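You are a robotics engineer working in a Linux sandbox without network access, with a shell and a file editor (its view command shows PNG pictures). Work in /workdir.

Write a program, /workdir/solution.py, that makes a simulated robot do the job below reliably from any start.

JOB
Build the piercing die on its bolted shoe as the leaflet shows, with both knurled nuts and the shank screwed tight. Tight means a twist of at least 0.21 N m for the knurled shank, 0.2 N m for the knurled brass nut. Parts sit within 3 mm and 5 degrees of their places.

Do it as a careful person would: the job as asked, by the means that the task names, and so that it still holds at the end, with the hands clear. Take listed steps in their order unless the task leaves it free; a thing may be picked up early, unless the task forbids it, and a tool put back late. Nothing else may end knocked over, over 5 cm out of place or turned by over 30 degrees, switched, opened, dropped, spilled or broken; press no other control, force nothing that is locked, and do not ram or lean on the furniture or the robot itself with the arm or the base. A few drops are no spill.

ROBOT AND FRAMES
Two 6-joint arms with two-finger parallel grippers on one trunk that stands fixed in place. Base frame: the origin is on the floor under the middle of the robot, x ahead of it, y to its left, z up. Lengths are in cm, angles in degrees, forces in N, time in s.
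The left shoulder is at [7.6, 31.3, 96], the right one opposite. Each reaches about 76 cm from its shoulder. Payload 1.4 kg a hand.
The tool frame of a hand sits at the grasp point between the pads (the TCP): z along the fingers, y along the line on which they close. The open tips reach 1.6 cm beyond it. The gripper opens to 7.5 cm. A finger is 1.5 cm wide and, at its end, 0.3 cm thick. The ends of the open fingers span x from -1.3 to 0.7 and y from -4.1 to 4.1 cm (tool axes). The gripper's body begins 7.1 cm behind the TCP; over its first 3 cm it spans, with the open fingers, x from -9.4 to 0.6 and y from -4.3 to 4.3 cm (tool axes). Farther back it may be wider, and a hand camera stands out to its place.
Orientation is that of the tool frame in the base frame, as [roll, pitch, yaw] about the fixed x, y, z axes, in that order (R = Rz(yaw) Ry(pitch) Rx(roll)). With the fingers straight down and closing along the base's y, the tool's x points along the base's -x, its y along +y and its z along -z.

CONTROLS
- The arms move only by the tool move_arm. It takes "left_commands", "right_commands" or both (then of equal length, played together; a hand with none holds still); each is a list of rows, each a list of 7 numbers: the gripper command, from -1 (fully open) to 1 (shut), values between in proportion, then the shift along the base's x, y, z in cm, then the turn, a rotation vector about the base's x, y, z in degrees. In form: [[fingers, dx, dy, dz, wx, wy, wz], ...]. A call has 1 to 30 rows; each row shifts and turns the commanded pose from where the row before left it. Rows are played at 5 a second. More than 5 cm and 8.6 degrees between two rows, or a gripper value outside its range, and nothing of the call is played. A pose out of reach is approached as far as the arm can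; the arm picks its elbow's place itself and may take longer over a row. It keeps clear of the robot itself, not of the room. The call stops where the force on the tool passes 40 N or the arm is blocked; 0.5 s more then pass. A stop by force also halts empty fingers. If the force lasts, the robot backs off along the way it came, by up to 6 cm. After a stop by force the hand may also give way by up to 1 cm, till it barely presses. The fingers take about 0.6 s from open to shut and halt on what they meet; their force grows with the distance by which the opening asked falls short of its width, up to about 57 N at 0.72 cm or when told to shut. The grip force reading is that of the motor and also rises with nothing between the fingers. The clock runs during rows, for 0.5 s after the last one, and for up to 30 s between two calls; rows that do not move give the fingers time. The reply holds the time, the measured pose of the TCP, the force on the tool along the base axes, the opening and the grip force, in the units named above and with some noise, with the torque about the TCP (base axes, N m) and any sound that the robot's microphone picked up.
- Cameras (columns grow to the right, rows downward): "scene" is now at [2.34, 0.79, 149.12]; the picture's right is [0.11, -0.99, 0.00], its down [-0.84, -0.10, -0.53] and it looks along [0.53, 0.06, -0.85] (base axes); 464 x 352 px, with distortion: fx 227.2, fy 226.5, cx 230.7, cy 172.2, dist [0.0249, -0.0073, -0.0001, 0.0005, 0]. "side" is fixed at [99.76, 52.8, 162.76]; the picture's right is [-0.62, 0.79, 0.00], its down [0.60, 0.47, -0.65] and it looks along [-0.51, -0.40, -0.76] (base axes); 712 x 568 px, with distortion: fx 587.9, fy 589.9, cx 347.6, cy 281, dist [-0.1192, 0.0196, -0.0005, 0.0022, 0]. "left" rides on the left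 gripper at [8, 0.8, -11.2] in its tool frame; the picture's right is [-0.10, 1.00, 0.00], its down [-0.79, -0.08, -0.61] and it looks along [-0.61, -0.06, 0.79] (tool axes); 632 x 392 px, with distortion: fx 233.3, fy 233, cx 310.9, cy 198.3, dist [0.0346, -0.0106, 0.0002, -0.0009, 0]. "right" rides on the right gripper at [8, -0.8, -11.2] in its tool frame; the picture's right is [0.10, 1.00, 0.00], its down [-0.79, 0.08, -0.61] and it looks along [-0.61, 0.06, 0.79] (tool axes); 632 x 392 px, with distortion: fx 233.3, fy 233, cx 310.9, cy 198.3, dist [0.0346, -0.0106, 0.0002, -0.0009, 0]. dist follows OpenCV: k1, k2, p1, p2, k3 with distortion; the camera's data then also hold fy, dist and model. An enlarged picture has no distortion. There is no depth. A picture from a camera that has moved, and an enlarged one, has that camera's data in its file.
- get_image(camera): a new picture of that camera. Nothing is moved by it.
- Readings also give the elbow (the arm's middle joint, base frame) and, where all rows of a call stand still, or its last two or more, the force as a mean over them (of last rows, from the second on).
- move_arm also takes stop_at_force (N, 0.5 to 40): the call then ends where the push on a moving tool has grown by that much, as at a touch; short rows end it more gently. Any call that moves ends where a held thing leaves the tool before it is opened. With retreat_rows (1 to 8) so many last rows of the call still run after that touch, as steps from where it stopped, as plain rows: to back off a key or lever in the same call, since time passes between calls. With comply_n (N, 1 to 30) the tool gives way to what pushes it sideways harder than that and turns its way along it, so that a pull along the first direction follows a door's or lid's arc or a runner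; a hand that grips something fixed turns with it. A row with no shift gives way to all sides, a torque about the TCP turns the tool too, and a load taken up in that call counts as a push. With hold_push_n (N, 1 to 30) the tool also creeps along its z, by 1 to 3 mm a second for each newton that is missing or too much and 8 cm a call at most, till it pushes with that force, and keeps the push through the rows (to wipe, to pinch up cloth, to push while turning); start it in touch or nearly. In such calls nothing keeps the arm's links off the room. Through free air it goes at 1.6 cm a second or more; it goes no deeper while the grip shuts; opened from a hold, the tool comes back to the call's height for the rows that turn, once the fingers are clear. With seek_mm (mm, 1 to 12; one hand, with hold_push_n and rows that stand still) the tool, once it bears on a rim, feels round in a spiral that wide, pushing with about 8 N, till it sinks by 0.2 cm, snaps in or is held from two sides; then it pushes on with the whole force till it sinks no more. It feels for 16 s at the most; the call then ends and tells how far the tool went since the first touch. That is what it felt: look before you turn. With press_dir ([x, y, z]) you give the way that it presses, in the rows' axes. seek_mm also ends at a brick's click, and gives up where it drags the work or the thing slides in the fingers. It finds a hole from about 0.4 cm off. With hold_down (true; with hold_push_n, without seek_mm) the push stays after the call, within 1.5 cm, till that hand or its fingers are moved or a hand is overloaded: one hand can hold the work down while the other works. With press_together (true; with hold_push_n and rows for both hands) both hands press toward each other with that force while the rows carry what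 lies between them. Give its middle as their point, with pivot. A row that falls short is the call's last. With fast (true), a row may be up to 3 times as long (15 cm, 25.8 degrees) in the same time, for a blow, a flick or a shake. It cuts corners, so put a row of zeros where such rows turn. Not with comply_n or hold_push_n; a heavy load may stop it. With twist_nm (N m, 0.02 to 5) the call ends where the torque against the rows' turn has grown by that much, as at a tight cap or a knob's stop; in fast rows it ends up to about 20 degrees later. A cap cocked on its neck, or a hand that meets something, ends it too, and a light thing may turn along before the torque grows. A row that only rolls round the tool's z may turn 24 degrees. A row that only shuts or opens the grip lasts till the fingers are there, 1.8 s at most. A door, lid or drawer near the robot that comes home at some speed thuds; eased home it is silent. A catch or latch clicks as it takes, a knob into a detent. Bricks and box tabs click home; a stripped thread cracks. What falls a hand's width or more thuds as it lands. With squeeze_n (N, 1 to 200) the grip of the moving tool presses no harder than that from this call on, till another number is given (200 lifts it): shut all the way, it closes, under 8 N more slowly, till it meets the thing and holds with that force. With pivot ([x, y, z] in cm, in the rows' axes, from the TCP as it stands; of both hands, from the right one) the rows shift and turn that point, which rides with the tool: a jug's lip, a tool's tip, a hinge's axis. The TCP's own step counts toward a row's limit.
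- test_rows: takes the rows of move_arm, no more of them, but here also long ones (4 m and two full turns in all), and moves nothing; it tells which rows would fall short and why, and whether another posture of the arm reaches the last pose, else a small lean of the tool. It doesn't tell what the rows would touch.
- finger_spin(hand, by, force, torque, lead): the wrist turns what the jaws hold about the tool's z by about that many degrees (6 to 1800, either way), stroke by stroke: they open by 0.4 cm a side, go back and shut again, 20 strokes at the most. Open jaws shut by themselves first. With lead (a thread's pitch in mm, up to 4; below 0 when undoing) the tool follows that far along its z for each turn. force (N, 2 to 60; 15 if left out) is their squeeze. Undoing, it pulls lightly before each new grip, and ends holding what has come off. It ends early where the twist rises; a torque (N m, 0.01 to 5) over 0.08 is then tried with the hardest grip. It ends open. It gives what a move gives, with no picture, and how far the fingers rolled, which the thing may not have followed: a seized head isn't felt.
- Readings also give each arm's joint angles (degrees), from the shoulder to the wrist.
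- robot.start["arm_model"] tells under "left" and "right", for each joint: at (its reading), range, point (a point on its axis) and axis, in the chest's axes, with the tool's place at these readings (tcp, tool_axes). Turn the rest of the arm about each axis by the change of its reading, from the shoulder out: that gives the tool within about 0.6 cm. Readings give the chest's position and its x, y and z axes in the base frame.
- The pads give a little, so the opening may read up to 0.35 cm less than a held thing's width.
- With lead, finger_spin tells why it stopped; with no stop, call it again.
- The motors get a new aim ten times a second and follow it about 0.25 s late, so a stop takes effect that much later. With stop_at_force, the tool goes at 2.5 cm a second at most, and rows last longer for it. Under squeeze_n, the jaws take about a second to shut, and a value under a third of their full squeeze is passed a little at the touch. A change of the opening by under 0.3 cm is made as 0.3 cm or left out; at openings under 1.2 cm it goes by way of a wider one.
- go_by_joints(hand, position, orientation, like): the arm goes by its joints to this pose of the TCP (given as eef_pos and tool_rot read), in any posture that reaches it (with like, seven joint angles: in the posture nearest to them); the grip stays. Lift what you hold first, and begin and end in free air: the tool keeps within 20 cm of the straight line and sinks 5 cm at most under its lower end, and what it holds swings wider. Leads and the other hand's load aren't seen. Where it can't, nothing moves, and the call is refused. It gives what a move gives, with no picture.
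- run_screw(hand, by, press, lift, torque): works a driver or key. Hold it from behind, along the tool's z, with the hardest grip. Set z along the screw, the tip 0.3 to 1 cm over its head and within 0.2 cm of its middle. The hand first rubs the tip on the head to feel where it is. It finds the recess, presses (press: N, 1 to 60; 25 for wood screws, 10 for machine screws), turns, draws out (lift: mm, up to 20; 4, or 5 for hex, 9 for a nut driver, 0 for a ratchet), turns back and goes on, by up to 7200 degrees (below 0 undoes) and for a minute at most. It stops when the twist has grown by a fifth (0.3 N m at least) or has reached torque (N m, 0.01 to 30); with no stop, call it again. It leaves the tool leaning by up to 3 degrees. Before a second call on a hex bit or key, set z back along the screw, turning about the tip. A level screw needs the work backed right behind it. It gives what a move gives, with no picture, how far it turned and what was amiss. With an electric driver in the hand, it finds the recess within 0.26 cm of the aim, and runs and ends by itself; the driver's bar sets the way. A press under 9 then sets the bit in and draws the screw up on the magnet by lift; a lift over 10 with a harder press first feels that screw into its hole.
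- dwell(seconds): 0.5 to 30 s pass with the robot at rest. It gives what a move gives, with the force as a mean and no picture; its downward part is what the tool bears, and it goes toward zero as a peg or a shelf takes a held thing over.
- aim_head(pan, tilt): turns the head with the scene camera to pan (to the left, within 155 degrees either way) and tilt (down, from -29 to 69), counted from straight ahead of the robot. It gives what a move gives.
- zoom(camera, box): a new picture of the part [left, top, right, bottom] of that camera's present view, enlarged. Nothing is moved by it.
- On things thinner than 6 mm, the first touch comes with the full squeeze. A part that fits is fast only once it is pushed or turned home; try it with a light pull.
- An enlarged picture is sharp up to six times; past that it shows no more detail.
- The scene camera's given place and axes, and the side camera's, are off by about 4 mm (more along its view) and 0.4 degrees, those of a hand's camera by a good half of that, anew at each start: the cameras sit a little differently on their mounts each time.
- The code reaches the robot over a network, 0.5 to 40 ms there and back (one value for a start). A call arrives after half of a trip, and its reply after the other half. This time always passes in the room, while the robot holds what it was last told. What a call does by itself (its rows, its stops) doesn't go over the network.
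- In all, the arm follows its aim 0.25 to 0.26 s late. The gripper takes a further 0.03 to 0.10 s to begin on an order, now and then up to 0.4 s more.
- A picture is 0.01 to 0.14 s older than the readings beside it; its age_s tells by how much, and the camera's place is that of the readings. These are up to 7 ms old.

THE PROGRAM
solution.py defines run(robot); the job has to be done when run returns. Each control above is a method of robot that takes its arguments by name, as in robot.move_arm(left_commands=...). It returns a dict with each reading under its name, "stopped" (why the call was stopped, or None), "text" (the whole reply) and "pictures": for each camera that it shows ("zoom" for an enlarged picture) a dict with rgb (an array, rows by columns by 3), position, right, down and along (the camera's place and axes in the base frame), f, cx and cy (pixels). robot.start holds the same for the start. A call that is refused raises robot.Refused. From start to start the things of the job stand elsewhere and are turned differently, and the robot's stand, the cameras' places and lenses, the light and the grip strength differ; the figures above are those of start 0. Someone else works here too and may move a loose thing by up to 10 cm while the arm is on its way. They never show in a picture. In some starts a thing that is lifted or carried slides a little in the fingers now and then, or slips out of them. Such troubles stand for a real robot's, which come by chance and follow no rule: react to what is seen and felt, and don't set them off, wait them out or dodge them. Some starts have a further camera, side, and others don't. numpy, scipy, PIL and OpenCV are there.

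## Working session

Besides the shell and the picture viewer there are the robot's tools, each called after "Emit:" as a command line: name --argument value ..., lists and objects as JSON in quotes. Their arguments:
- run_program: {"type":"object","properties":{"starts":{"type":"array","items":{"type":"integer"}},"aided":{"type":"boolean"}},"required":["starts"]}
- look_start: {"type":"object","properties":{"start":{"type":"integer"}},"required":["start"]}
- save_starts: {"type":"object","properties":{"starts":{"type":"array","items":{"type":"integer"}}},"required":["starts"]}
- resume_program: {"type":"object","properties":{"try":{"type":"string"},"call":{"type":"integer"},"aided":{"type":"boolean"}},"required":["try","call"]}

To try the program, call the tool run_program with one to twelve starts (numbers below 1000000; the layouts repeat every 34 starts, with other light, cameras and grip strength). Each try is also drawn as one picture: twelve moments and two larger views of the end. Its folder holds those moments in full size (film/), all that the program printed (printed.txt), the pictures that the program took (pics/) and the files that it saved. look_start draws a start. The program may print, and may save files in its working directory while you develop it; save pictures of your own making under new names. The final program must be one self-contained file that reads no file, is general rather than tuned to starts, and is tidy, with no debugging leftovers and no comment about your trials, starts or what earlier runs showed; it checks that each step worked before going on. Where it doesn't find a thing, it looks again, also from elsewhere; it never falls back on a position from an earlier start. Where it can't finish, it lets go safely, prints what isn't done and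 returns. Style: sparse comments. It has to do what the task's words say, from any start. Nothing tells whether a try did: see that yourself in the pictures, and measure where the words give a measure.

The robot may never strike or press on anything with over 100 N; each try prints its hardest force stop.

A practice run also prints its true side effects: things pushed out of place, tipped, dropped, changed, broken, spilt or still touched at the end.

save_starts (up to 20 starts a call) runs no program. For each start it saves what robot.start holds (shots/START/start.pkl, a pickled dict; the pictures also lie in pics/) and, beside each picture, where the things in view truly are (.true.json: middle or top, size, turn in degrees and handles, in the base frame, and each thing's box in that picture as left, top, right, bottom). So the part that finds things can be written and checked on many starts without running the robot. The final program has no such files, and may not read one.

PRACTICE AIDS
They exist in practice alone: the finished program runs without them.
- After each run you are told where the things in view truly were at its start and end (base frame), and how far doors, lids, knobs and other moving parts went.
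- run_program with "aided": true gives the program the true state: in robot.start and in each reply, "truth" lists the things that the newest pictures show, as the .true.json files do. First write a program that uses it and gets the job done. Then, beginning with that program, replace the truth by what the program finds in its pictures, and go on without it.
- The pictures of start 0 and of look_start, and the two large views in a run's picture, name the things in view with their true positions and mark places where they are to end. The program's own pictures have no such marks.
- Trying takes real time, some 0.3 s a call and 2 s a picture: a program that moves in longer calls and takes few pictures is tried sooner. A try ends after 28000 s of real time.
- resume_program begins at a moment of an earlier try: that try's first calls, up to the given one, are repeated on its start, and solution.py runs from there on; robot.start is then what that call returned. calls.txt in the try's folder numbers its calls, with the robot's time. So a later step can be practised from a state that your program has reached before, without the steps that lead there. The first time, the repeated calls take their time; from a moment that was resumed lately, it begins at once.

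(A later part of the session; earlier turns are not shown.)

```bash
cd /workdir && cat src/a_geom.py src/b_parts.py
```

```text
from collections import namedtuple
from contextlib import suppress
from functools import cached_property, lru_cache, partial

import cv2
import numpy as np
from scipy.linalg import block_diag
from scipy.spatial.transform import Rotation

X, Y, Z = np.eye(3)
TABLE = 74.0


# ---------------------------------------------------------------- frames

def turn(vec):
    return cv2.Rodrigues(np.radians(np.asarray(vec, float)))[0]


def turn_of(R):
    return Rotation.from_matrix(R).as_rotvec(degrees=True)


def frame(p=(0, 0, 0), R=None):
    T = np.eye(4)
    T[:3, 3] = p
    if R is not None:
        T[:3, :3] = R
    return T


def hinge(axis, degrees):
    """Frames turned about x, y or z (0, 1, 2) by an angle or an array of them."""
    a, i, j = np.radians(degrees), (axis + 1) % 3, (axis + 2) % 3
    T = np.tile(np.eye(4), np.shape(a) + (1, 1))
    T[..., i, i] = T[..., j, j] = np.cos(a)
    T[..., j, i], T[..., i, j] = np.sin(a), -np.sin(a)
    return T


def inv(T):
    return np.linalg.inv(T)


def apply(T, P):
    return np.asarray(P) @ T[:3, :3].T + T[:3, 3]


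def flat(x, y, z, yaw=0.0):
    return frame((x, y, z), turn(Z * yaw))


def shifted(T, d):
    return frame(d) @ T


def nudged(T, d, about):
    """T shifted by d[:3] and turned by d[3:] about a point."""
    R = turn(d[3:])
    return frame(about + R @ (T[:3, 3] - about) + d[:3], R @ T[:3, :3])


def difference(A, B, point=np.zeros(3)):
    """The shift of a point of a frame, and the turn, that lead from pose A to pose B."""
    return np.r_[apply(B, point) - apply(A, point), turn_of(B[:3, :3] @ A[:3, :3].T)]


def heading(v):
    return np.degrees(np.arctan2(v[1], v[0]))


def angle(a, b):
    return np.degrees(np.arctan2(norm(np.cross(a, b)), np.dot(a, b)))


def norm(v):
    return np.linalg.norm(v, axis=-1)


def unit(v):
    return v / (norm(v)[..., None] + 1e-12)


def wrap(a, period=360.0):
    return (a + period / 2) % period - period / 2


def swing(a, b):
    """The smallest turn that takes direction a to direction b."""
    return turn(unit(np.cross(a, b)) * angle(a, b))


# ---------------------------------------------------------------- solids

def segment(a, b, step):
    a, b = np.asarray(a, float), np.asarray(b, float)
    n = max(2, int(norm(b - a) / step))
    return a + np.outer((np.arange(n) + .5) / n, b - a), np.tile(unit(b - a), (n, 1))


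def circle(x, y, z, r, step):
    n = max(12, int(2 * np.pi * r / step))
    a = (np.arange(n) + .5) * 2 * np.pi / n
    return np.c_[x + r * np.cos(a), y + r * np.sin(a), np.full(n, z)], np.c_[-np.sin(a), np.cos(a), np.zeros(n)]


class Round:
    """A turned solid along z, given by (z, radius) corners of its outside and of its bore."""

    def __init__(self, outside, bore=(), x=0.0, y=0.0, rims=None):
        self.outside, self.bore = np.array(outside, float), np.array(bore, float)
        self.x, self.y = x, y
        self.rims = list(outside) + list(bore) if rims is None else rims
        r = self.outside[:, 1].max()
        self.low = np.array([x - r, y - r, self.outside[0, 0]])
        self.high = np.array([x + r, y + r, self.outside[-1, 0]])

    def distance(self, P):
        r, z = np.hypot(P[..., 0] - self.x, P[..., 1] - self.y), P[..., 2]
        out = r - np.interp(z, *self.outside.T)
        if len(self.bore):
            out = np.maximum(out, np.interp(z, *self.bore.T) - r)
        up = np.maximum(self.low[2] - z, z - self.high[2])
        return np.where((out > 0) & (up > 0), np.hypot(out, up), np.maximum(out, up))

    def edges(self, eye, step):
        found = [circle(self.x, self.y, z, r, step) for z, r in self.rims]
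        dx, dy = eye[0] - self.x, eye[1] - self.y
        for (z0, r), (z1, r1) in zip(self.outside, self.outside[1:]):
            if abs(r - r1) < 1e-6 and z1 - z0 > .25 and np.hypot(dx, dy) > 1.2 * r:
                for side in (1, -1):
                    a = np.arctan2(dy, dx) + side * np.arccos(r / np.hypot(dx, dy))
                    x, y = self.x + r * np.cos(a), self.y + r * np.sin(a)
                    found.append(segment((x, y, z0), (x, y, z1), step))
        return found


class Slab:
    """A box with upright holes, given as (x, radius), along its middle line."""

    def __init__(self, length, width, z0, z1, holes=(), x=0.0):
        self.low = np.array([x - length / 2, -width / 2, z0])
        self.high = np.array([x + length / 2, width / 2, z1])
        self.holes = holes

    def distance(self, P):
        d = np.maximum(self.low - P, P - self.high)
        out = norm(np.maximum(d, 0)) + np.minimum(d.max(-1), 0)
        for x, r in self.holes:
            out = np.maximum(out, r - np.hypot(P[..., 0] - x, P[..., 1]))
        return out

    def edges(self, eye, step):
        (x0, y0, z0), (x1, y1, z1) = self.low, self.high
        ring = [(x0, y0), (x1, y0), (x1, y1), (x0, y1)]
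        found = []
        for a, b in zip(ring, ring[1:] + ring[:1]):
            found += [segment((*a, z), (*b, z), 1.5 * step) for z in (z0, z1)]
            found.append(segment((*a, z0), (*a, z1), 1.5 * step))
        return found + [circle(x, 0, z1, r, step) for x, r in self.holes]


def crosses(solid, A, B, margin, samples=24):
    """Which of the lines from the points A to the point B pass through a solid."""
    D = B - A
    D = np.where(np.abs(D) < 1e-9, 1e-9, D)
    t0, t1 = (solid.low - max(margin, 0) - A) / D, (solid.high + max(margin, 0) - A) / D
    near, far = np.maximum(np.minimum(t0, t1).max(1), 0), np.minimum(np.maximum(t0, t1).min(1), 1)
    hit = far > near
    if hit.any():
        t = near[hit, None] + (far - near)[hit, None] * ((np.arange(samples) + .5) / samples) ** 1.5
        hit[hit] = solid.distance(A[hit, None] + t[..., None] * D[hit, None]).min(1) < margin
    return hit


class Finger:
    """One finger in the tool frame: a wedge whose inner face lies half the opening from the middle."""

    def __init__(self, side, opening):
        self.side, self.half = side, opening / 2
        ys = side * self.half, side * (self.half + 3.2)
        self.low, self.high = np.array([-9.6, min(ys), -7.3]), np.array([.65, max(ys), 1.6])

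    @staticmethod
    def back(z):
        return np.interp(z, (-5.6, -4.2, 1.6), (-9.6, -5.9, -.6))

    @staticmethod
    def thickness(z):
        return np.interp(z, (-6, -1.3, 1.6), (3.1, .76, .22))

    def distance(self, P):
        x, u, z = P[..., 0], self.side * P[..., 1] - self.half, P[..., 2]
        return np.max([x - .65, .74 * (self.back(z) - x), -u, .92 * (u - self.thickness(z)), z - 1.6, -7.3 - z], 0)


class Lines:
    """Edges without a body."""

    def __init__(self, lines):
        self.lines = np.array(lines)
        self.low, self.high = self.lines.min((0, 1)), self.lines.max((0, 1))

    def distance(self, P):
        return np.ones(P.shape[:-1])

    def edges(self, eye, step):
        return [segment(a, b, step) for a, b in self.lines]


class Shape:
    def __init__(self, name, solids, tint=None, grip=None, weight=0.0):
        self.name, self.solids, self.tint, self.grip, self.weight = name, solids, tint, grip, weight
        self.low = np.min([s.low for s in solids], 0)
        self.high = np.max([s.high for s in solids], 0)
        self.middle, self.radius = (self.low + self.high) / 2, norm(self.high - self.low) / 2
        self.round = len(solids) == 1 and isinstance(solids[0], Round)

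    def distance(self, P):
        return np.min([s.distance(P) for s in self.solids], 0)

    @cached_property
    def filling(self):
        axes = (np.linspace(a, b, int((b - a) / .15) + 2) for a, b in zip(self.low, self.high))
        P = np.stack(np.meshgrid(*axes), -1).reshape(-1, 3)
        return P[self.distance(P) < .03]

    @cached_property
    def centre(self):
        return self.filling.mean(0)

    @cached_property
    def skin(self):
        return np.random.default_rng(0).permutation(self.filling[self.distance(self.filling) > -.12])

    @cached_property
    def lying(self):
        """The pose in which a turned part rests on its side, top end toward x."""
        corners = self.solids[0].outside - (self.centre[2], 0)
        leans = np.radians(np.arange(-25, 25.1, .5))
        heights = (np.outer(np.cos(leans), corners[:, 1]) + np.outer(np.sin(leans), corners[:, 0])).max(1)
        R = turn(Y * (90 + np.degrees(leans[heights.argmin()])))
        return frame(Z * heights.min() - R @ Z * self.centre[2], R)


def leeway(shift, turns, R=np.eye(3)):
    """Covariance of a pose from its spreads along (cm) and about (degrees) the axes R."""
    A = np.kron(np.eye(2), R) * np.maximum(np.r_[shift * np.ones(3), turns * np.ones(3)], 1e-3)
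    return A @ A.T


class Body:
    """A shape at a pose. Once loosened, a fit may move it about its pivot, and its riders with it."""

    def __init__(self, shape, pose, riders=()):
        self.shape, self.pose, self.riders = shape, pose, riders
        self.give = self.expected = self.pivot = self.spread = None

    def loosen(self, give, pivot=None):
        self.give, self.expected = give, self.pose
        self.pivot = self.shape.middle if pivot is None else pivot
        return self

    def move_to(self, pose):
        move, self.pose = pose @ inv(self.pose), pose
        for rider in self.riders:
            rider.pose = move @ rider.pose
            if getattr(rider, 'expected', None) is not None:
                rider.expected = move @ rider.expected

    @property
    def name(self):
        return self.shape.name

    @property
    def position(self):
        return self.pose[:3, 3]

    @property
    def axis(self):
        return self.pose[:3, 2]

    @property
    def middle(self):
        return apply(self.pose, self.shape.middle)

    def points(self, count=None):
        return apply(self.pose, self.shape.skin[:count])

    def distance(self, P):
        return self.shape.distance(apply(inv(self.pose), P))

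    def edges(self, eye, step):
        eye = apply(inv(self.pose), eye)
        P, D = (np.vstack(v) for v in zip(*(e for s in self.shape.solids for e in s.edges(eye, step))))
        seen = ~np.any([crosses(s, P, eye, -.015) for s in self.shape.solids], 0)
        return P[seen], D[seen]

    def hides(self, P, eye, margin):
        way = unit(P - eye)
        near = norm(np.cross(self.middle - eye, way)) < self.shape.radius + .2
        if near.any():
            back = inv(self.pose)
            P, eye = apply(back, P[near]), apply(back, eye)
            near[near] = np.any([crosses(s, P, eye, margin) for s in self.shape.solids], 0)
        return near


# ---------------------------------------------------------------- the kit

def tube(radius, height, bore, bevel=0.0, sink=0.0):
    return Round(bevelled(radius, 0, height, bevel), bevelled(bore, 0, height, -sink))


def bevelled(radius, z0, z1, bevel):
    ends = [(z0, radius - bevel), (z0 + abs(bevel), radius), (z1 - abs(bevel), radius), (z1, radius - bevel)]
    return ends if bevel else ends[1:3]


def pairs(*holes):
    return [(side * x, r) for x, r in holes for side in (1, -1)]


def stud(x, radius, z0, z1):
    top = [(z1 - .11, radius), (z1, radius - .11)]
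    return Round([(z0, radius)] + top, x=x, rims=top)


# Where a part is held: its width there, the stretch of its axis with that width, and the height of the finger tips;
# and where it is pressed: the opening of the fingers, and the height of the face that their tips bear on.
Grip = namedtuple('Grip', 'width low high tip straddle face')

SHOE = Shape('shoe', [Slab(22, 8.38, 0, 2.39, pairs((8.5, .815)))]
             + [Slab(2.6, 5.95, 0, .85, x=x) for x in (12.3, -12.3)]
             + [stud(x, .39, 2.39, 7.39) for x in (4, -4)]
             + [Round([(.85, .72), (1.4, .72)], x=x, y=y, rims=[(1.4, .62)]) for x in (12.35, -12.35) for y in (1.6, -1.6)], 'grey')
RACK_HOLES = [(-8.6, .91), (-3.6, .91), (.9, .5), (4.9, .5), (8.7, .38)]
RACK = Shape('rack', [Slab(21.9, 4.8, 0, 2.83, RACK_HOLES)], 'beech')
LEAFLET = Shape('leaflet', [Slab(42, .5, 0, 31)], 'grey')

BLOCK = Shape('block', [Slab(10.4, 4.6, 0, 1.6, pairs((4, .435), (1.6, .822)) + [(0, .325)])],
              'grey', Grip(4.6, 0, 1.6, .3, 2.6, 1.6), 5.2)
STRIPPER = Shape('stripper', [Slab(10.4, 4.6, 0, .8, pairs((4, .44), (1.6, .48)))], 'gold', Grip(4.6, 0, .8, .15, 2.6, .8), 2)
HOLDER = Shape('holder', [Slab(21.6, 4.6, 0, 1.4, pairs((8.5, 1.24), (1.6, .425))), stud(0, .5, 1.4, 4.4)],
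               'red', Grip(1, 1.4, 4.3, 1.8, 2.6, 1.4), 6)
BUTTON = Shape('button', [tube(.8, 1.6, .433, .104)], 'grey', Grip(1.6, .1, 1.5, .85, 0, 1.6))
PIN = Shape('pin', [Round([(0, .22), (.085, .305), (1.2, .305), (1.21, .6), (1.946, .6), (2.1, .446)])],
            'grey', Grip(1.2, 1.2, 1.95, 1.2, 0, 2.1))
SPACER = Shape('spacer', [tube(1.1, 1, .433, .05, .05)], 'green', Grip(2.2, 0, 1, .2, 1.5, 1))
NUT = Shape('nut', [tube(1.192, 1.2, .432, 0, .083)], 'gold', Grip(2.4, 0, 1.2, .3, 1.6, 1.2))
PILLAR = Shape('pillar', [Round(bevelled(.8, 0, 10.8, .16))], 'grey', Grip(1.6, .15, 10.65, 8.2, 0, 10.8), 1.7)
SPRING = Shape('spring', [tube(1.595, 5.2, .911)], 'blue', Grip(3.2, 0, 5.2, 3, 2.4, 5.2), 1)
BUSH = Shape('bush', [Round(bevelled(1.7, 0, .8, .05) + [(.81, 1.2), (2.257, 1.2), (2.4, 1.057)], bevelled(.836, 0, 2.4, -.05))],
             'gold', Grip(2.4, .8, 2.25, 1.25, 2.8, .8), .7)
PUNCH = Shape('punch', [Round([(0, .4), (4.49, .4), (4.5, .65), (5.24, .65), (5.3, .59)])], 'grey', Grip(1.3, 4.5, 5.25, 4.35, 0, 5.3))
DISC = Shape('disc', [tube(2.6, .8, .55)], 'grey', Grip(5.2, 0, .8, .15, 2.6, .8), 1.3)
SHANK = Shape('shank', [Round([(0, 1.57), (1.19, 1.57), (1.2, 1.25), (4.2, 1.25), (4.4, 1.05)], [(0, .55), (1.6, .55), (1.61, -2)],
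                              rims=[(0, 1.57), (0, .55), (1.19, 1.57), (1.2, 1.25), (4.2, 1.25), (4.4, 1.05)])],
              'grey', Grip(2.5, 1.2, 4.2, 2, 0, 4.4), 1.6)

# Colours as (log red/green, log green/blue) against the table's wood, and how far they may stray.
TINTS = dict(red=(.9, -.13, .45), gold=(.15, .85, .55), green=(-.75, .13, .4), blue=(-.5, -.8, .3),
             grey=(-.2, -.36, .26), beech=(.11, .05, .07), wood=(0, 0, .1))

REVERSIBLE = (BUTTON, SPACER, NUT, PILLAR, SPRING, DISC)
UNSTEADY = (PIN, PILLAR, PUNCH)
THREADED = (NUT, SHANK)
AFLOAT = (PILLAR, BUSH, PUNCH, DISC, SHANK)

# Where each part goes on the shoe: its x and z there, the part that guides it in, the level at which that begins,
# and how far above its seat the fingers have to let it go.
Seat = namedtuple('Seat', 'shape x z guide entry drop')
SEATS = [Seat(shape, x, *rest) for shape, xs, *rest in (
    (BLOCK, (0,), 2.39, SHOE, 7.39, 0),
    (BUTTON, (-1.6, 1.6), 2.39, BLOCK, 3.99, .9),
    (PIN, (0,), 2.79, BLOCK, 3.99, .2),
    (SPACER, (-4, 4), 3.99, SHOE, 7.39, 0),
    (STRIPPER, (0,), 4.99, SHOE, 7.39, 0),
    (NUT, (-4, 4), 5.79, SHOE, 7.39, .8),
    (PILLAR, (-8.5, 8.5), .4, SHOE, 2.39, 0),
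    (SPRING, (-8.5, 8.5), 2.39, PILLAR, 11.2, 0),
    (BUSH, (-8.5, 8.5), 7.59, PILLAR, 11.2, 0),
    (HOLDER, (0,), 8.39, BUSH, 9.99, 0),
    (PUNCH, (-1.6, 1.6), 5.29, HOLDER, 9.79, .3),
    (DISC, (0,), 10.59, HOLDER, 12.79, 0),
    (SHANK, (0,), 11.39, HOLDER, 12.79, .95)) for x in xs]
HOLDER_SEAT = next(seat for seat in SEATS if seat.shape is HOLDER)

# The upright faces of the holder: the outward way, the point that counts, and the points at which it may be pushed.
Face = namedtuple('Face', 'out mark points')
FACES = [Face(side * Y, 8.5 * end * X, np.outer([9.8, 6], end * X) + 2.3 * side * Y) for end in (1, -1) for side in (1, -1)]
FACES += [Face(end * X, 0 * X, 10.8 * end * X[None]) for end in (1, -1)]
```

```bash
cd /workdir && cat src/c_fit.py
```

```text
# ---------------------------------------------------------------- fitting models to pictures

class View:
    """An undistorted picture and the pose of its camera."""

    def __init__(self, pic):
        self.f, self.centre = pic['f'], np.array([pic['cx'], pic['cy']])
        rgb = np.ascontiguousarray(pic['rgb'])
        if pic.get('dist') is not None:
            lens = np.array([[self.f, 0, pic['cx']], [0, pic.get('fy', self.f), pic['cy']], [0, 0, 1]])
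            square = np.array([[self.f, 0, pic['cx']], [0, self.f, pic['cy']], [0, 0, 1]])
            rgb = cv2.undistort(rgb, lens, np.array(pic['dist'], float), None, square)
        u, _, v = np.linalg.svd(np.c_[pic['right'], pic['down'], pic['along']])
        self.pose = frame(pic['position'], u @ v)
        self.rgb = rgb
        self.size = np.array(rgb.shape[1::-1])
        soft = cv2.GaussianBlur(rgb.astype(np.float32), (0, 0), .8)
        self.tones = cv2.transform(soft, np.array([[.33, .34, .33], [.75, -.75, 0], [.4, .4, -.8]]))
        rows = self.tones[::4]
        grain = np.median((norm(np.diff(rows, axis=1)) / (rows[:, 1:, 0] + 25))[rows[:, 1:, 0] > 0])
        self.faint = max(.012, 1.6 * grain)

    @property
    def eye(self):
        return self.pose[:3, 3]

    def project(self, P):
        C = apply(inv(self.pose), P)
        return C[..., :2] / np.maximum(C[..., 2:], 1e-3) * self.f + self.centre

    def ray(self, uv):
        uv = (np.asarray(uv, float) - self.centre) / self.f
        return np.concatenate([uv, np.ones(uv.shape[:-1] + (1,))], -1) @ self.pose[:3, :3].T

    def on_level(self, uv, z):
        d = self.ray(uv)
        return self.eye + d * ((z - self.eye[2]) / np.minimum(d[..., 2:], -1e-3))

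    def inside(self, uv, margin=3):
        return np.all((uv > margin) & (uv < self.size - 1 - margin), -1)

    def normals(self, P, D):
        along = unit(self.project(P + .01 * D) - self.project(P))
        return np.c_[-along[:, 1], along[:, 0]]

    @cached_property
    def edges(self):
        """Edge direction at doubled angle, saturated in contrast."""
        gx, gy = (cv2.Sobel(self.tones, -1, *d) for d in ((1, 0), (0, 1)))
        scale = (8 * (self.tones[..., 0] + 25)) ** 2
        xx, yy, xy = (np.einsum('ijk,ijk->ij', a, b) / scale for a, b in ((gx, gx), (gy, gy), (gx, gy)))
        around = cv2.GaussianBlur(xx + yy, (0, 0), 2.5)
        return np.dstack([xx - yy, 2 * xy]) / (.5 * (xx + yy) + around + np.float32(1.5 * self.faint) ** 2)[..., None]

    def nearest_edges(self, uv, n, reach):
        step = .5 if reach <= 4 else 1.0
        offsets = np.arange(-reach - 2 * step, reach + 2.1 * step, step)
        line = uv[:, None] + offsets[:, None] * n[:, None]
        along = 1.3 * np.c_[-n[:, 1], n[:, 0]][:, None]
        tones = sum(sample(self.tones, line + k * along) for k in (-1, 0, 1)) / 3
        slope = norm(tones[:, 2:] - tones[:, :-2]) / (2 * step)
        a, b, c = slope[:, :-2], slope[:, 1:-1], slope[:, 2:]
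        contrast = b / (tones[:, 2:-2, 0] + 25)
        place = offsets[2:-2] + step * .5 * (a - c) / np.minimum(a - 2 * b + c, -1e-6)
        clear = contrast ** 2 / (contrast ** 2 + (2 * self.faint) ** 2)
        merit = ((b >= a) & (b > c) & (contrast > self.faint)) * clear * np.exp(-(place / reach) ** 2 * 1.5)
        rows, best = np.arange(len(uv)), merit.argmax(1)
        found = merit[rows, best] > 0
        return np.where(found, place[rows, best], 0), found * clear[rows, best]


def sample(image, uv):
    shape = uv.shape[:-1]
    uv = uv.reshape(-1, 2).astype(np.float32)
    rows = np.zeros((len(uv) // 512 + 1, 512, 2), np.float32)
    rows.reshape(-1, 2)[:len(uv)] = uv
    got = cv2.remap(image, rows, None, cv2.INTER_LINEAR, borderMode=cv2.BORDER_REPLICATE)
    return got.reshape(len(rows) * 512, -1)[:len(uv)].reshape(shape + image.shape[2:])


def support(field, uv, n):
    """How well the edges of a picture run along model points with normals n, point by point."""
    both = sample(field, uv)
    return both[..., 0] * (n[:, 0] ** 2 - n[:, 1] ** 2) + both[..., 1] * 2 * n[:, 0] * n[:, 1]


def outline(view, body, others=(), spacing=4.0):
    """Points (body frame) on those edges of a body that a view shows, and the edges' directions."""
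    step = spacing * norm(body.middle - view.eye) / view.f
    P, D = body.edges(view.eye, step)
    W = apply(body.pose, P)
    keep = view.inside(view.project(W)) & ((W - view.eye) @ view.pose[:3, 2] > 2)
    P, D, W = P[keep], D[keep], W[keep]
    for other in others:
        if other is not body and len(P):
            keep = ~other.hides(W, view.eye, .1 if other.name == 'hand' else -.015)
            P, D, W = P[keep], D[keep], W[keep]
    return P, D


def drawn(view, body, P, D, pose=None):
    pose = body.pose if pose is None else pose
    W = apply(pose, P)
    return view.project(W), view.normals(W, D @ pose[:3, :3].T)


def match(view, body, others=()):
    """Mean edge support of a body as it is posed, and the number of points behind it."""
    P, D = outline(view, body, others, 2.5)
    if len(P) < 8:
        return 0.0, len(P)
    uv, n = drawn(view, body, P, D)
    return float(np.max([support(view.edges, uv + k * n, n) for k in (-.7, 0, .7)], 0).mean()), len(P)


def slide(field, uv, n, reach, blur):
    """Edge support for every shift of a drawn outline within reach (pixels)."""
    low = np.floor(uv.min(0)).astype(int) - int(2 * blur)
    size = np.ceil(uv.max(0)).astype(int) - low + 1 + int(2 * blur)
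    at = np.rint(uv - low).astype(int)
    stencil = np.zeros((size[1], size[0], 2), np.float32)
    np.add.at(stencil, (at[:, 1], at[:, 0]), np.c_[n[:, 0] ** 2 - n[:, 1] ** 2, 2 * n[:, 0] * n[:, 1]] / len(uv))
    move = np.float32([[1, 0, reach - low[0]], [0, 1, reach - low[1]]])
    window = cv2.warpAffine(field, move, tuple(int(s) for s in size + 2 * reach), flags=cv2.INTER_NEAREST)
    return cv2.matchTemplate(window, cv2.GaussianBlur(stencil, (0, 0), blur), cv2.TM_CCORR)


def peak(score):
    _, best, _, at = cv2.minMaxLoc(score)
    return best, np.array(at, float)


def likeliest(view, shape, poses, count, reach=2.5):
    """The few of many poses whose outlines fit a view best, each shifted level by up to so many cm to where it does."""
    scale, found = .4, []
    field = cv2.resize(view.edges, None, fx=scale, fy=scale, interpolation=cv2.INTER_AREA)
    for pose in poses:
        body = Body(shape, pose)
        P, D = outline(view, body)
        if len(P) > 15:
            uv, n = drawn(view, body, P, D)
            pixels = int(reach * scale * view.f / norm(body.middle - view.eye))
            score, at = peak(slide(field, (uv + .5) * scale - .5, n, pixels, 1.5))
            found.append((score, shifted(pose, view.on_level(view.project(body.middle) + (at - pixels) / scale, body.middle[2]) - body.middle)))
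    return [pose for _, pose in sorted(found, key=lambda hit: -hit[0])[:count]]


def offset(body):
    """Shift of the pivot and turn that have led a loosened body away from where it was expected."""
    return difference(body.expected, body.pose, body.pivot)


def sensitivity(view, W, n, body, movers):
    """How far points W of a body move in a picture, along n, for each shift and turn of the movers."""
    C = apply(inv(view.pose), W)
    pull = np.c_[n, -(n * C[:, :2]).sum(1) / C[:, 2]] * (view.f / C[:, 2:]) @ view.pose[:3, :3].T
    J = np.zeros((len(W), len(movers), 6))
    for k, mover in enumerate(movers):
        sign = int(mover is body or body in mover.riders) - int(view in mover.riders)
        if sign:
            J[:, k] = sign * np.c_[pull, np.radians(np.cross(W - apply(mover.pose, mover.pivot), pull))]
    return J.reshape(len(W), -1)


def advance(movers, step):
    for mover, d in zip(movers, step.reshape(-1, 6)):
        mover.move_to(nudged(mover.pose, d, apply(mover.pose, mover.pivot)))


def refine(views, bodies, others=(), reaches=(6, 4, 3, 2, 1.5, 1.5), hand=None):
    """Moves the loosened bodies, and the hand that the views ride on, till the bodies' edges lie on those of the views."""
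    movers = [b for b in [*bodies, hand] if b is not None and b.give is not None]
    prior = block_diag(*(np.linalg.inv(b.give) for b in movers))
    everything = [*bodies, *(o for o in others if o not in bodies)]
    for k, reach in enumerate(reaches):
        if k % 3 == 0:
            lines = [(v, b, *outline(v, b, everything)) for v in views for b in bodies]
        rows = [(np.zeros((1, len(prior))), [0.], [0.])]
        for view, body, P, D in lines:
            if len(P) >= 4:
                uv, n = drawn(view, body, P, D)
                miss, weight = view.nearest_edges(uv, n, reach)
                rows.append((sensitivity(view, apply(body.pose, P), n, body, movers), miss, weight / max(1, len(P) / 120)))
        J, miss, weight = (np.concatenate(v) for v in zip(*rows))
        back = -prior @ np.concatenate([offset(b) for b in movers])
        step, noise = np.zeros(len(prior)), max(.5, reach / 3)
        for _ in range(4):
            w = weight / (1 + ((miss - J @ step) / noise) ** 2) / (3 * noise) ** 2
            info = prior + J.T @ (J * w[:, None])
            step = np.linalg.solve(info, back + J.T @ (w * miss))
        advance(movers, step)
    spread = np.linalg.inv(info)
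    for k, mover in enumerate(movers):
        mover.spread = spread[6 * k:6 * k + 6, 6 * k:6 * k + 6]


def agreement(view, bodies, others):
    found = [match(view, b, [*bodies, *others]) for b in bodies]
    return sum(score * count for score, count in found) / max(sum(count for _, count in found), 40)


def lock_on(view, bodies, others=(), hand=None):
    """Searches a view over all the leeway of the bodies and the hand, fits there, and tells how well."""
    movers = [b for b in [*bodies, hand] if b is not None and b.give is not None]
    lines = [(b, *outline(view, b, [*bodies, *others])) for b in bodies]
    lines = [(*drawn(view, b, P, D), np.stack([sensitivity(view, apply(b.pose, P), np.tile(e, (len(P), 1)), b, movers)
                                               for e in np.eye(2)], 1)) for b, P, D in lines if len(P)]
    if sum(len(line[0]) for line in lines) < 15:
        return 0.0
    uv, n, G = (np.concatenate(v) for v in zip(*lines))
    give, mean = block_diag(*(b.give for b in movers)), G.mean(0)
    drift = mean @ give @ mean.T + np.eye(2)
    gain = give @ mean.T @ np.linalg.inv(drift)
    draws = np.random.default_rng(0).multivariate_normal(np.zeros(len(give)), give - gain @ mean @ give, 60, check_valid='ignore')
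    draws[0] = 0
    warp = np.sqrt(np.mean(((G @ draws.T) * n[..., None]).sum(1) ** 2))
    scale = float(np.clip(2 / warp, .25, .7))
    field = cv2.resize(view.edges, None, fx=scale, fy=scale, interpolation=cv2.INTER_AREA)
    reach = int(min(3.5 * np.sqrt(drift.diagonal().max()) + 4, 260) * scale)
    grid = np.stack(np.meshgrid(*[np.arange(-reach, reach + 1) / scale] * 2), -1)
    likely = np.exp(-((grid @ np.linalg.inv(drift)) * grid).sum(-1) / 40).astype(np.float32)
    peaks = []
    for draw in draws[:int(np.clip(8 * (warp * scale) ** 2, 4, 60))]:
        score, at = peak(slide(field, (uv + G @ draw + .5) * scale - .5, n, reach, 1.2) * likely)
        peaks.append((score, draw + gain @ (at - reach) / scale))
    things = movers + [rider for mover in movers for rider in mover.riders]

    def state():
        return [(thing, thing.pose, getattr(thing, 'expected', None)) for thing in things]

    def restore(saved):
        for thing, pose, expected in saved:
            thing.pose, thing.expected = pose, expected

    start, tried = state(), []
    for _, step in sorted(peaks, key=lambda p: -p[0])[:5] + [(0, 0 * draws[0])]:
        restore(start)
        advance(movers, step)
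        refine([view], bodies, others, (12, 9, 7, 5, 3, 2) if scale < .4 else (6, 4, 3, 2), hand)
        strain = sum(offset(b) @ np.linalg.solve(b.give, offset(b)) for b in movers if b is hand or len(movers) == 1)
        tried.append((agreement(view, bodies, others) - min(.004 * strain, .1), state()))
        if tried[-1][0] > .8:
            break
    score, best = max(tried, key=lambda t: t[0])
    restore(best)
    return score
```

```bash
cd /workdir && cat src/d_find.py
```

```text
# ---------------------------------------------------------------- finding things

CELL, CORNER, CELLS = .2, np.array([-10., -100.]), (550, 1000)
BENCH = np.array([[16, -95.], [78, 95.]])
TIPPINGS = np.array([turn((a, b, 0)) for a in range(-12, 13, 2) for b in range(-12, 13, 2)])


def cells(P):
    at = ((P[..., :2] - CORNER) / CELL).astype(int)
    return np.clip(at[..., 0], 0, CELLS[0] - 1), np.clip(at[..., 1], 0, CELLS[1] - 1)


def relief(bodies):
    """The height of the table and all that is on it, cell by cell."""
    heights = np.full(CELLS, TABLE, np.float32)
    for body in bodies:
        P = body.points()
        np.maximum.at(heights, cells(P), P[:, 2].astype(np.float32))
    return heights


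def settled(view, body, heights):
    """The pose in which a body rests on the things under it, and still shows in the same place of a view."""
    uv, pose = view.project(body.points(50)), body.pose
    for _ in range(5):
        centre = apply(pose, body.shape.centre)
        P = centre + (apply(pose, body.shape.skin[:500]) - centre) @ TIPPINGS.swapaxes(1, 2)
        lifts = (heights[cells(P)] - P[..., 2]).max(1)
        k = (lifts - 2 * TIPPINGS[:, 2, 2]).argmin()
        pose, P = nudged(pose, np.r_[0, 0, lifts[k], turn_of(TIPPINGS[k])], centre), P[k, :50] + lifts[k] * Z
        seen = view.on_level(uv, P[:, 2:])
        yaw = np.angle(np.vdot(*((Q - Q.mean(0)) @ (1, 1j, 0) for Q in (P, seen))), True)
        pose = nudged(pose, np.r_[.7 * (seen - P).mean(0), 0, 0, yaw], P.mean(0))
    return pose


def disc(radius):
    return cv2.getStructuringElement(cv2.MORPH_ELLIPSE, (2 * round(radius) + 1,) * 2)


class Overview(View):
    """Pictures from one place, joined into one that looks straight down, with maps of its colours."""

    SCALE = 12.0

    def __init__(self, views):
        eye, (low, high) = views[0].eye, BENCH
        f, (cy, cx) = self.SCALE * (eye[2] - TABLE), (high - eye[:2]) * self.SCALE
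        size = tuple(int(s) for s in (high - low)[::-1] * self.SCALE)
        total = np.zeros(size[::-1] + (4,), np.float32)
        for view in views:
            free = np.pad(np.ones(view.size[::-1] - 2, np.uint8), 1)
            weight = np.minimum(cv2.distanceTransform(free, cv2.DIST_L2, 3), 10)[..., None]
            lens = np.array([[view.f, 0, view.centre[0]], [0, view.f, view.centre[1]], [0, 0, 1]])
            H = np.array([[f, 0, cx], [0, f, cy], [0, 0, 1]]) @ np.array([-Y, -X, -Z]) @ view.pose[:3, :3] @ np.linalg.inv(lens)
            total += cv2.warpPerspective(np.dstack([view.rgb * weight, weight]), H, size, flags=cv2.INTER_CUBIC)
        rgb = np.clip(total[..., :3] / np.maximum(total[..., 3:], .1), 0, 255).astype(np.uint8)
        super().__init__(dict(rgb=rgb, f=f, cx=cx, cy=cy, position=eye, right=-Y, down=-X, along=-Z))
        self.seen = total[..., 3] > 1
        self.hues = -np.diff(np.log(cv2.GaussianBlur(rgb, (0, 0), 1) + np.float32(4)), axis=2)
        hues = self.hues[::3, ::3][self.seen[::3, ::3]]
        woody = hues[(hues[:, 1] > .1) & (hues[:, 1] < .6)]
        self.hues -= np.median(woody if len(woody) else hues, 0)
        self.tints = {name: np.clip(2.5 - 2 * np.hypot(self.hues[..., 0] - a, self.hues[..., 1] - b) / stray, 0, 1) * self.seen
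                      for name, (a, b, stray) in TINTS.items()}
        self.strange = np.max([self.tints[name] for name in TINTS if name not in ('wood', 'beech')], 0)

    def table(self):
        """Corners of the table top."""
        wood = cv2.morphologyEx((self.tints['wood'] > .5).astype(np.uint8), cv2.MORPH_OPEN, np.ones((13, 13)))
        rim = max(cv2.findContours(wood, cv2.RETR_EXTERNAL, cv2.CHAIN_APPROX_SIMPLE)[0], key=cv2.contourArea)
        return self.on_level(cv2.convexHull(rim)[:, 0], TABLE)

    def keep_to(self, corners):
        self.corners = corners
        top, over = (self.within(P) for P in (corners, np.vstack([corners, corners + 5 * Z])))
        self.strange *= cv2.erode(top, disc(8))
        for tint in self.tints.values():
            tint *= over

    def within(self, P):
        return cv2.fillConvexPoly(np.zeros(self.seen.shape, np.uint8), cv2.convexHull(self.project(P).astype(np.int32)), 1)

    def leaflet(self):
        """The leaflet's stand, from the lower rim of the largest pale patch at the back."""
        pale = (self.tints['grey'] > .5) & (self.tones[..., 0] > .8 * np.median(self.tones[..., 0][self.tints['wood'] > .5]))
        pale = cv2.morphologyEx(pale.astype(np.uint8), cv2.MORPH_OPEN, np.ones((3, 3)))
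        _, labels, stats, _ = cv2.connectedComponentsWithStats(pale)
        back = [k for k in range(1, len(stats)) if stats[k, 2] > 25 * self.SCALE and stats[k, 1] < 5 * self.SCALE]
        if not back:
            return None
        patch = labels == max(back, key=lambda k: stats[k, 4])
        columns = np.flatnonzero(patch.any(0))
        rim = self.on_level(np.c_[columns, len(patch) - 1 - patch[::-1, columns].argmax(0)], TABLE)
        lines = [(a, unit(b - a)) for a, b in zip(rim[::5], rim[len(rim) // 3::5])]
        on_line = max((rim[norm(np.cross(rim - a, d)) < .25] for a, d in lines), key=len)
        return Body(LEAFLET, flat(*(on_line[0] + on_line[-1]) / 2, heading(on_line[0] - on_line[-1])) @ frame(R=turn(X * 22)))

    def explain(self, body, others=()):
        """Takes a found body's edges and colour out of the search for further things."""
        mask = np.zeros(self.seen.shape, np.uint8)
        uv = np.rint(self.project(apply(body.pose, outline(self, body, others, 1)[0]))).astype(int)
        mask[uv[:, 1], uv[:, 0]] = 1
        self.edges[cv2.dilate(mask, disc(2)) > 0] = 0
        uv = self.project(body.points())
        uv = np.rint(uv[self.inside(uv)]).astype(int)
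        mask[uv[:, 1], uv[:, 0]] = 1
        self.strange[cv2.dilate(mask, disc(7)) > 0] = 0
        if body.shape not in (SHOE, BLOCK):
            self.tints[body.shape.tint][cv2.dilate(mask, disc(2)) > 0] = 0

    def patches(self, tint=None, least=.25):
        """Middles and areas of the patches that no found body explains, largest first."""
        mask = (self.strange * (self.tints[tint] if tint else 1) > .5).astype(np.uint8)
        mask = cv2.morphologyEx(cv2.morphologyEx(mask, cv2.MORPH_OPEN, disc(1)), cv2.MORPH_CLOSE, disc(4))
        _, _, stats, middles = cv2.connectedComponentsWithStats(mask)
        found = zip(middles[1:], stats[1:, 4] / self.SCALE ** 2)
        return sorted((p for p in found if p[1] > least), key=lambda p: -p[1])

    def hints(self, shape, rests, count):
        """Likely places and rests of a shape, by the rims and colour of its top alone, and the middle of each rest's top."""
        coarse = not shape.round
        step = 5 if coarse else 2 if len(rests) > 1 else 1
        field = cv2.GaussianBlur(self.edges, (0, 0), .6 * step + .3).reshape(-1, 2)
        tint = self.tints[shape.tint]
        near = cv2.blur(tint, (int(self.SCALE * (4 if coarse else 1.5)),) * 2)
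        spots = np.argwhere(near[::step, ::step] > (.4 if coarse else .2))[:, ::-1] * step
        best, which, tops = np.zeros(len(spots)), np.zeros(len(spots), int), []
        for k, rest in enumerate(rests):
            body = Body(shape, rest)
            P, D = body.edges(body.middle + 50 * Z, max(.15, shape.radius / 15))
            P, D = apply(rest, P), D @ rest[:3, :3].T
            tops.append(np.array([*body.middle[:2], np.median(P[:, 2])]))
            level = abs(P[:, 2] - tops[k][2]) < .4
            face = body.points(600)
            face = face[face[:, 2] > tops[k][2] - .2][:30]
            scale = -self.f / (self.eye[2] - TABLE - tops[k][2])

            def places(points, spots):
                uv = np.rint((points - tops[k])[:, 1::-1] * scale).astype(int)
                return (spots @ (1, self.size[0]))[:, None] + uv @ (1, self.size[0])

            cover = tint.ravel().take(places(face, spots), mode='clip').mean(1)
            good = np.flatnonzero(cover > (.55 if coarse else .25))
            a, b = D[level, 0], -D[level, 1]
            rims = field.take(places(P[level], spots[good]), 0, mode='clip').reshape(len(good), 2 * len(a))
            score = rims @ np.c_[a * a - b * b, 2 * a * b].ravel().astype(np.float32) / len(a) * np.minimum(cover[good], .8)
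            better = score > best[good]
            best[good[better]], which[good[better]] = score[better], k
        found = []
        while len(found) < count and len(best) and best.max() > .04:
            i = best.argmax()
            found.append((spots[i], which[i]))
            best[norm(spots - spots[i]) < self.SCALE * min(shape.radius * .6, 1.5)] = 0
        return found, tops

    def rate(self, body, others):
        P, D = outline(self, body, others, 2)
        share = len(P) / max(len(outline(self, body, (), 2)[0]), 1)
        uv, n = drawn(self, body, P, D)
        seen = sample(self.seen.astype(np.uint8), uv) > 0
        face = body.points(150)
        face = face[~np.any([o.hides(face, self.eye, 0) for o in others] + [np.zeros(len(face))], 0)]
        if seen.sum() < 12 or len(face) < 10:
            return 0.0
        rims = np.max([support(self.edges, uv + k * n, n) for k in (-.7, 0, .7)], 0)[seen].mean()
        cover = sample(self.tints[body.shape.tint], self.project(face)).mean()
        return rims * min(1, .4 + cover * (3 if body.shape is PILLAR and not is_lying(body.pose) else 1.2)) * min(1, .5 + share * seen.mean())

    def aimed(self, body):
        """Shifts a body by up to 1.5 cm to where its whole outline fits best, and tells how well."""
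        P, D = outline(self, body, (), 3)
        if len(P) < 8:
            return 0.0
        uv, n = drawn(self, body, P, D)
        score, at = peak(slide(self.edges, uv, n, 18, 1.2))
        body.pose = shifted(body.pose, self.on_level(self.project(body.middle) + at - 18, body.middle[2]) - body.middle)
        return score

    def confirms(self, body, others):
        """Whether a body is still in its place, or hidden there."""
        twin = Body(body.shape, body.pose)
        if len(outline(self, twin, others)[0]) < .4 * len(outline(self, twin)[0]):
            return True
        self.aimed(twin)
        refine([self], [twin.loosen(leeway((.3, .3, 0), (0, 0, 3)))], others, (3, 2, 1.5))
        if self.rate(twin, others) < .25:
            return False
        body.pose = twin.pose
        return True

    def search(self, shape, rests, known, count, upset):
        """Fitted and rated bodies of a shape, on the table or on known things, or after a fall also leaning on them."""
        heights, found = relief(known), []
        hints, tops = self.hints(shape, rests, count)
        if shape.round:
            hints += [(uv, 0) for uv, _ in self.patches(shape.tint)[:count] if all(norm(uv - h[0]) > 5 for h in hints)]
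        for uv, k in hints:
            levels = np.arange(TABLE + 14, TABLE + .5, -.05)
            below = heights[cells(self.on_level(uv, levels[:, None] + tops[k][2]))]
            perches = [*below[abs(below - levels) < .04][:1]] if shape.round else []
            for z in [TABLE] + perches:
                tries = range(len(rests)) if shape.round else {k, (k + len(rests) // 2) % len(rests)} if shape is RACK else [k]
                bodies = [Body(shape, shifted(rests[i], self.on_level(uv, z + tops[i][2]) - tops[i])) for i in tries]
                for body in sorted(bodies, key=self.aimed)[-2:] if shape.round or shape is RACK else bodies:
                    near = [o for o in known if norm((o.middle - body.middle)[:2]) < o.shape.radius + shape.radius + 12]
                    refine([self], [body.loosen(leeway((.5, .5, 0), (0, 0, 8)))], near, (4, 3, 2, 1.5) if len(rests) > 1 else (2, 1.5))
                    fits = [(0, body)]
                    if upset and z == TABLE and heights[cells(body.points(200))].max() > TABLE + .3:
                        askew = Body(shape, settled(self, body, heights))
                        self.aimed(askew)
                        refine([self], [askew.loosen(leeway((.4, .4, .05), (2, 2, 5)))], near, (4, 3, 2, 1.5))
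                        fits.append((.06, askew))
                    found += [(self.rate(fit, near) - doubt, fit) for doubt, fit in fits if has_room(fit, near, self.corners)]
        return found


def inland(corners, p):
    return cv2.pointPolygonTest(corners[:, :2].astype(np.float32), (float(p[0]), float(p[1])), True)


def clash(a, b):
    if norm(a.middle - b.middle) > a.shape.radius + b.shape.radius:
        return False
    small, large = sorted((a, b), key=lambda body: body.shape.radius)
    P = small.points(300)
    return np.mean(large.distance(P) < -.15) > .04 or (large.shape.round and np.mean(
        norm(np.cross(P - large.position, large.axis)) < large.shape.grip.width / 2) > .5 and abs(a.middle - b.middle)[2] < 1.5)


def has_room(body, others, corners):
    above = body.points(300)[:, 2].min() > TABLE - .5
    return above and inland(corners, body.middle) > 2.5 and not any(clash(body, other) for other in others)


def haunting(ghosts, body):
    """How often a part of this kind has been sought in vain at this place."""
    return sum(ghost.shape is body.shape and norm(ghost.middle - body.middle) < 2 for ghost in ghosts)


def is_lying(pose):
    return abs(pose[2, 2]) < .6


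def is_askew(body):
    plain = [0, 180] + ([angle(body.shape.lying[:3, 2], Z)] if body.shape.round else [])
    return abs(angle(body.axis, Z) - np.array(plain)).min() > 4


def rests_of(shape, upset=False):
    """The kinds of pose in which a shape may rest on a level top at the origin: as it is laid out, or also after a fall."""
    if not shape.round:
        return [[flat(0, 0, 0, yaw) for yaw in np.arange(0, 360 if shape is RACK else 180, 40 / shape.radius)]]
    kinds = [[np.eye(4)]]
    if upset and shape not in REVERSIBLE:
        kinds.append([frame(shape.high[2] * Z) @ hinge(1, 180)])
    if shape in (SHANK, PIN) or upset and shape is not DISC:
        yaws = np.arange(0, 180 if shape in REVERSIBLE else 360, min(20, 25 / shape.radius))
        kinds.append([flat(0, 0, 0, yaw) @ shape.lying for yaw in yaws])
    return kinds


def take_overview(robot, pan=0, tilt=57):
    robot.aim_head(pan=pan, tilt=tilt)
    whole = View(robot.get_image(camera='scene')['pictures']['scene'])
    uv = whole.project(np.stack(np.meshgrid(np.arange(19, 77, 2.), np.arange(-82, 83, 2.), TABLE + 1), -1).reshape(-1, 3))
    uv = uv[whole.inside(uv, -4)]
    (w, h), tiles = whole.size * whole.f / 1100, []
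    for top in np.arange(max(uv[:, 1].min() - 6, 0), uv[:, 1].max(), h - 4):
        band = np.clip(uv[abs(uv[:, 1] - top - h / 2) < h / 2 + 6, 0], 0, whole.size[0])
        top = min(top, whole.size[1] - h)
        for left in np.linspace(band.min(), band.max() - w, int((np.ptp(band) - 4) / (w - 4)) + 1):
            box = np.round([left, top, left + w, top + h], 1).tolist()
            tiles.append(View(robot.zoom(camera='scene', box=box)['pictures']['zoom']))
    overview = Overview(tiles)
    overview.keep_to(overview.table())
    return overview


def find_parts(overview, known, wanted, upset=False, ghosts=()):
    """Finds as many as it can of the wanted shapes, the plain ones first so that they explain their edges."""
    known, wanted, found = list(known), list(wanted), []

    def offer(score, body):
        if score > .3 and body.shape in wanted and not any(clash(body, other) for other in known):
            note('  found %s %.2f' % (body.name, score), body.position, body.axis)  # dev
            wanted.remove(body.shape)
            found.append(body)
            known.append(body)
            overview.explain(body, known)

    def racked(shape):
        for rack in [body for body in known if body.shape is RACK]:
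            for x, bore in RACK_HOLES:
                if shape in wanted and 0 < bore - shape.solids[0].outside[1, 1] < .2:
                    body = Body(shape, rack.pose @ frame((x, 0, .6))).loosen(leeway((.1, .1, 0), (2, 2, 0)), Z)
                    refine([overview], [body], known, (4, 3, 2, 1.5))
                    yield overview.rate(body, known) + .05, body

    for body in known:
        overview.explain(body, known)
    for group in ([SHOE], [RACK], [PILLAR, PUNCH], [HOLDER], [STRIPPER], [BLOCK], [DISC, SPRING, SPACER, BUSH, NUT, SHANK], [BUTTON], [PIN]):
        rated = [hit for shape in group if shape in (PILLAR, PUNCH) for hit in racked(shape)]
        rated += [hit for shape in group if shape in wanted and (upset or shape not in (PILLAR, PUNCH)) for rests in rests_of(shape, upset)
                  for hit in overview.search(shape, rests, known, wanted.count(shape) + 4, upset)]
        for hit in sorted([(score - .12 * haunting(ghosts, body), body) for score, body in rated], key=lambda hit: -hit[0]):
            offer(*hit)
    return found
```

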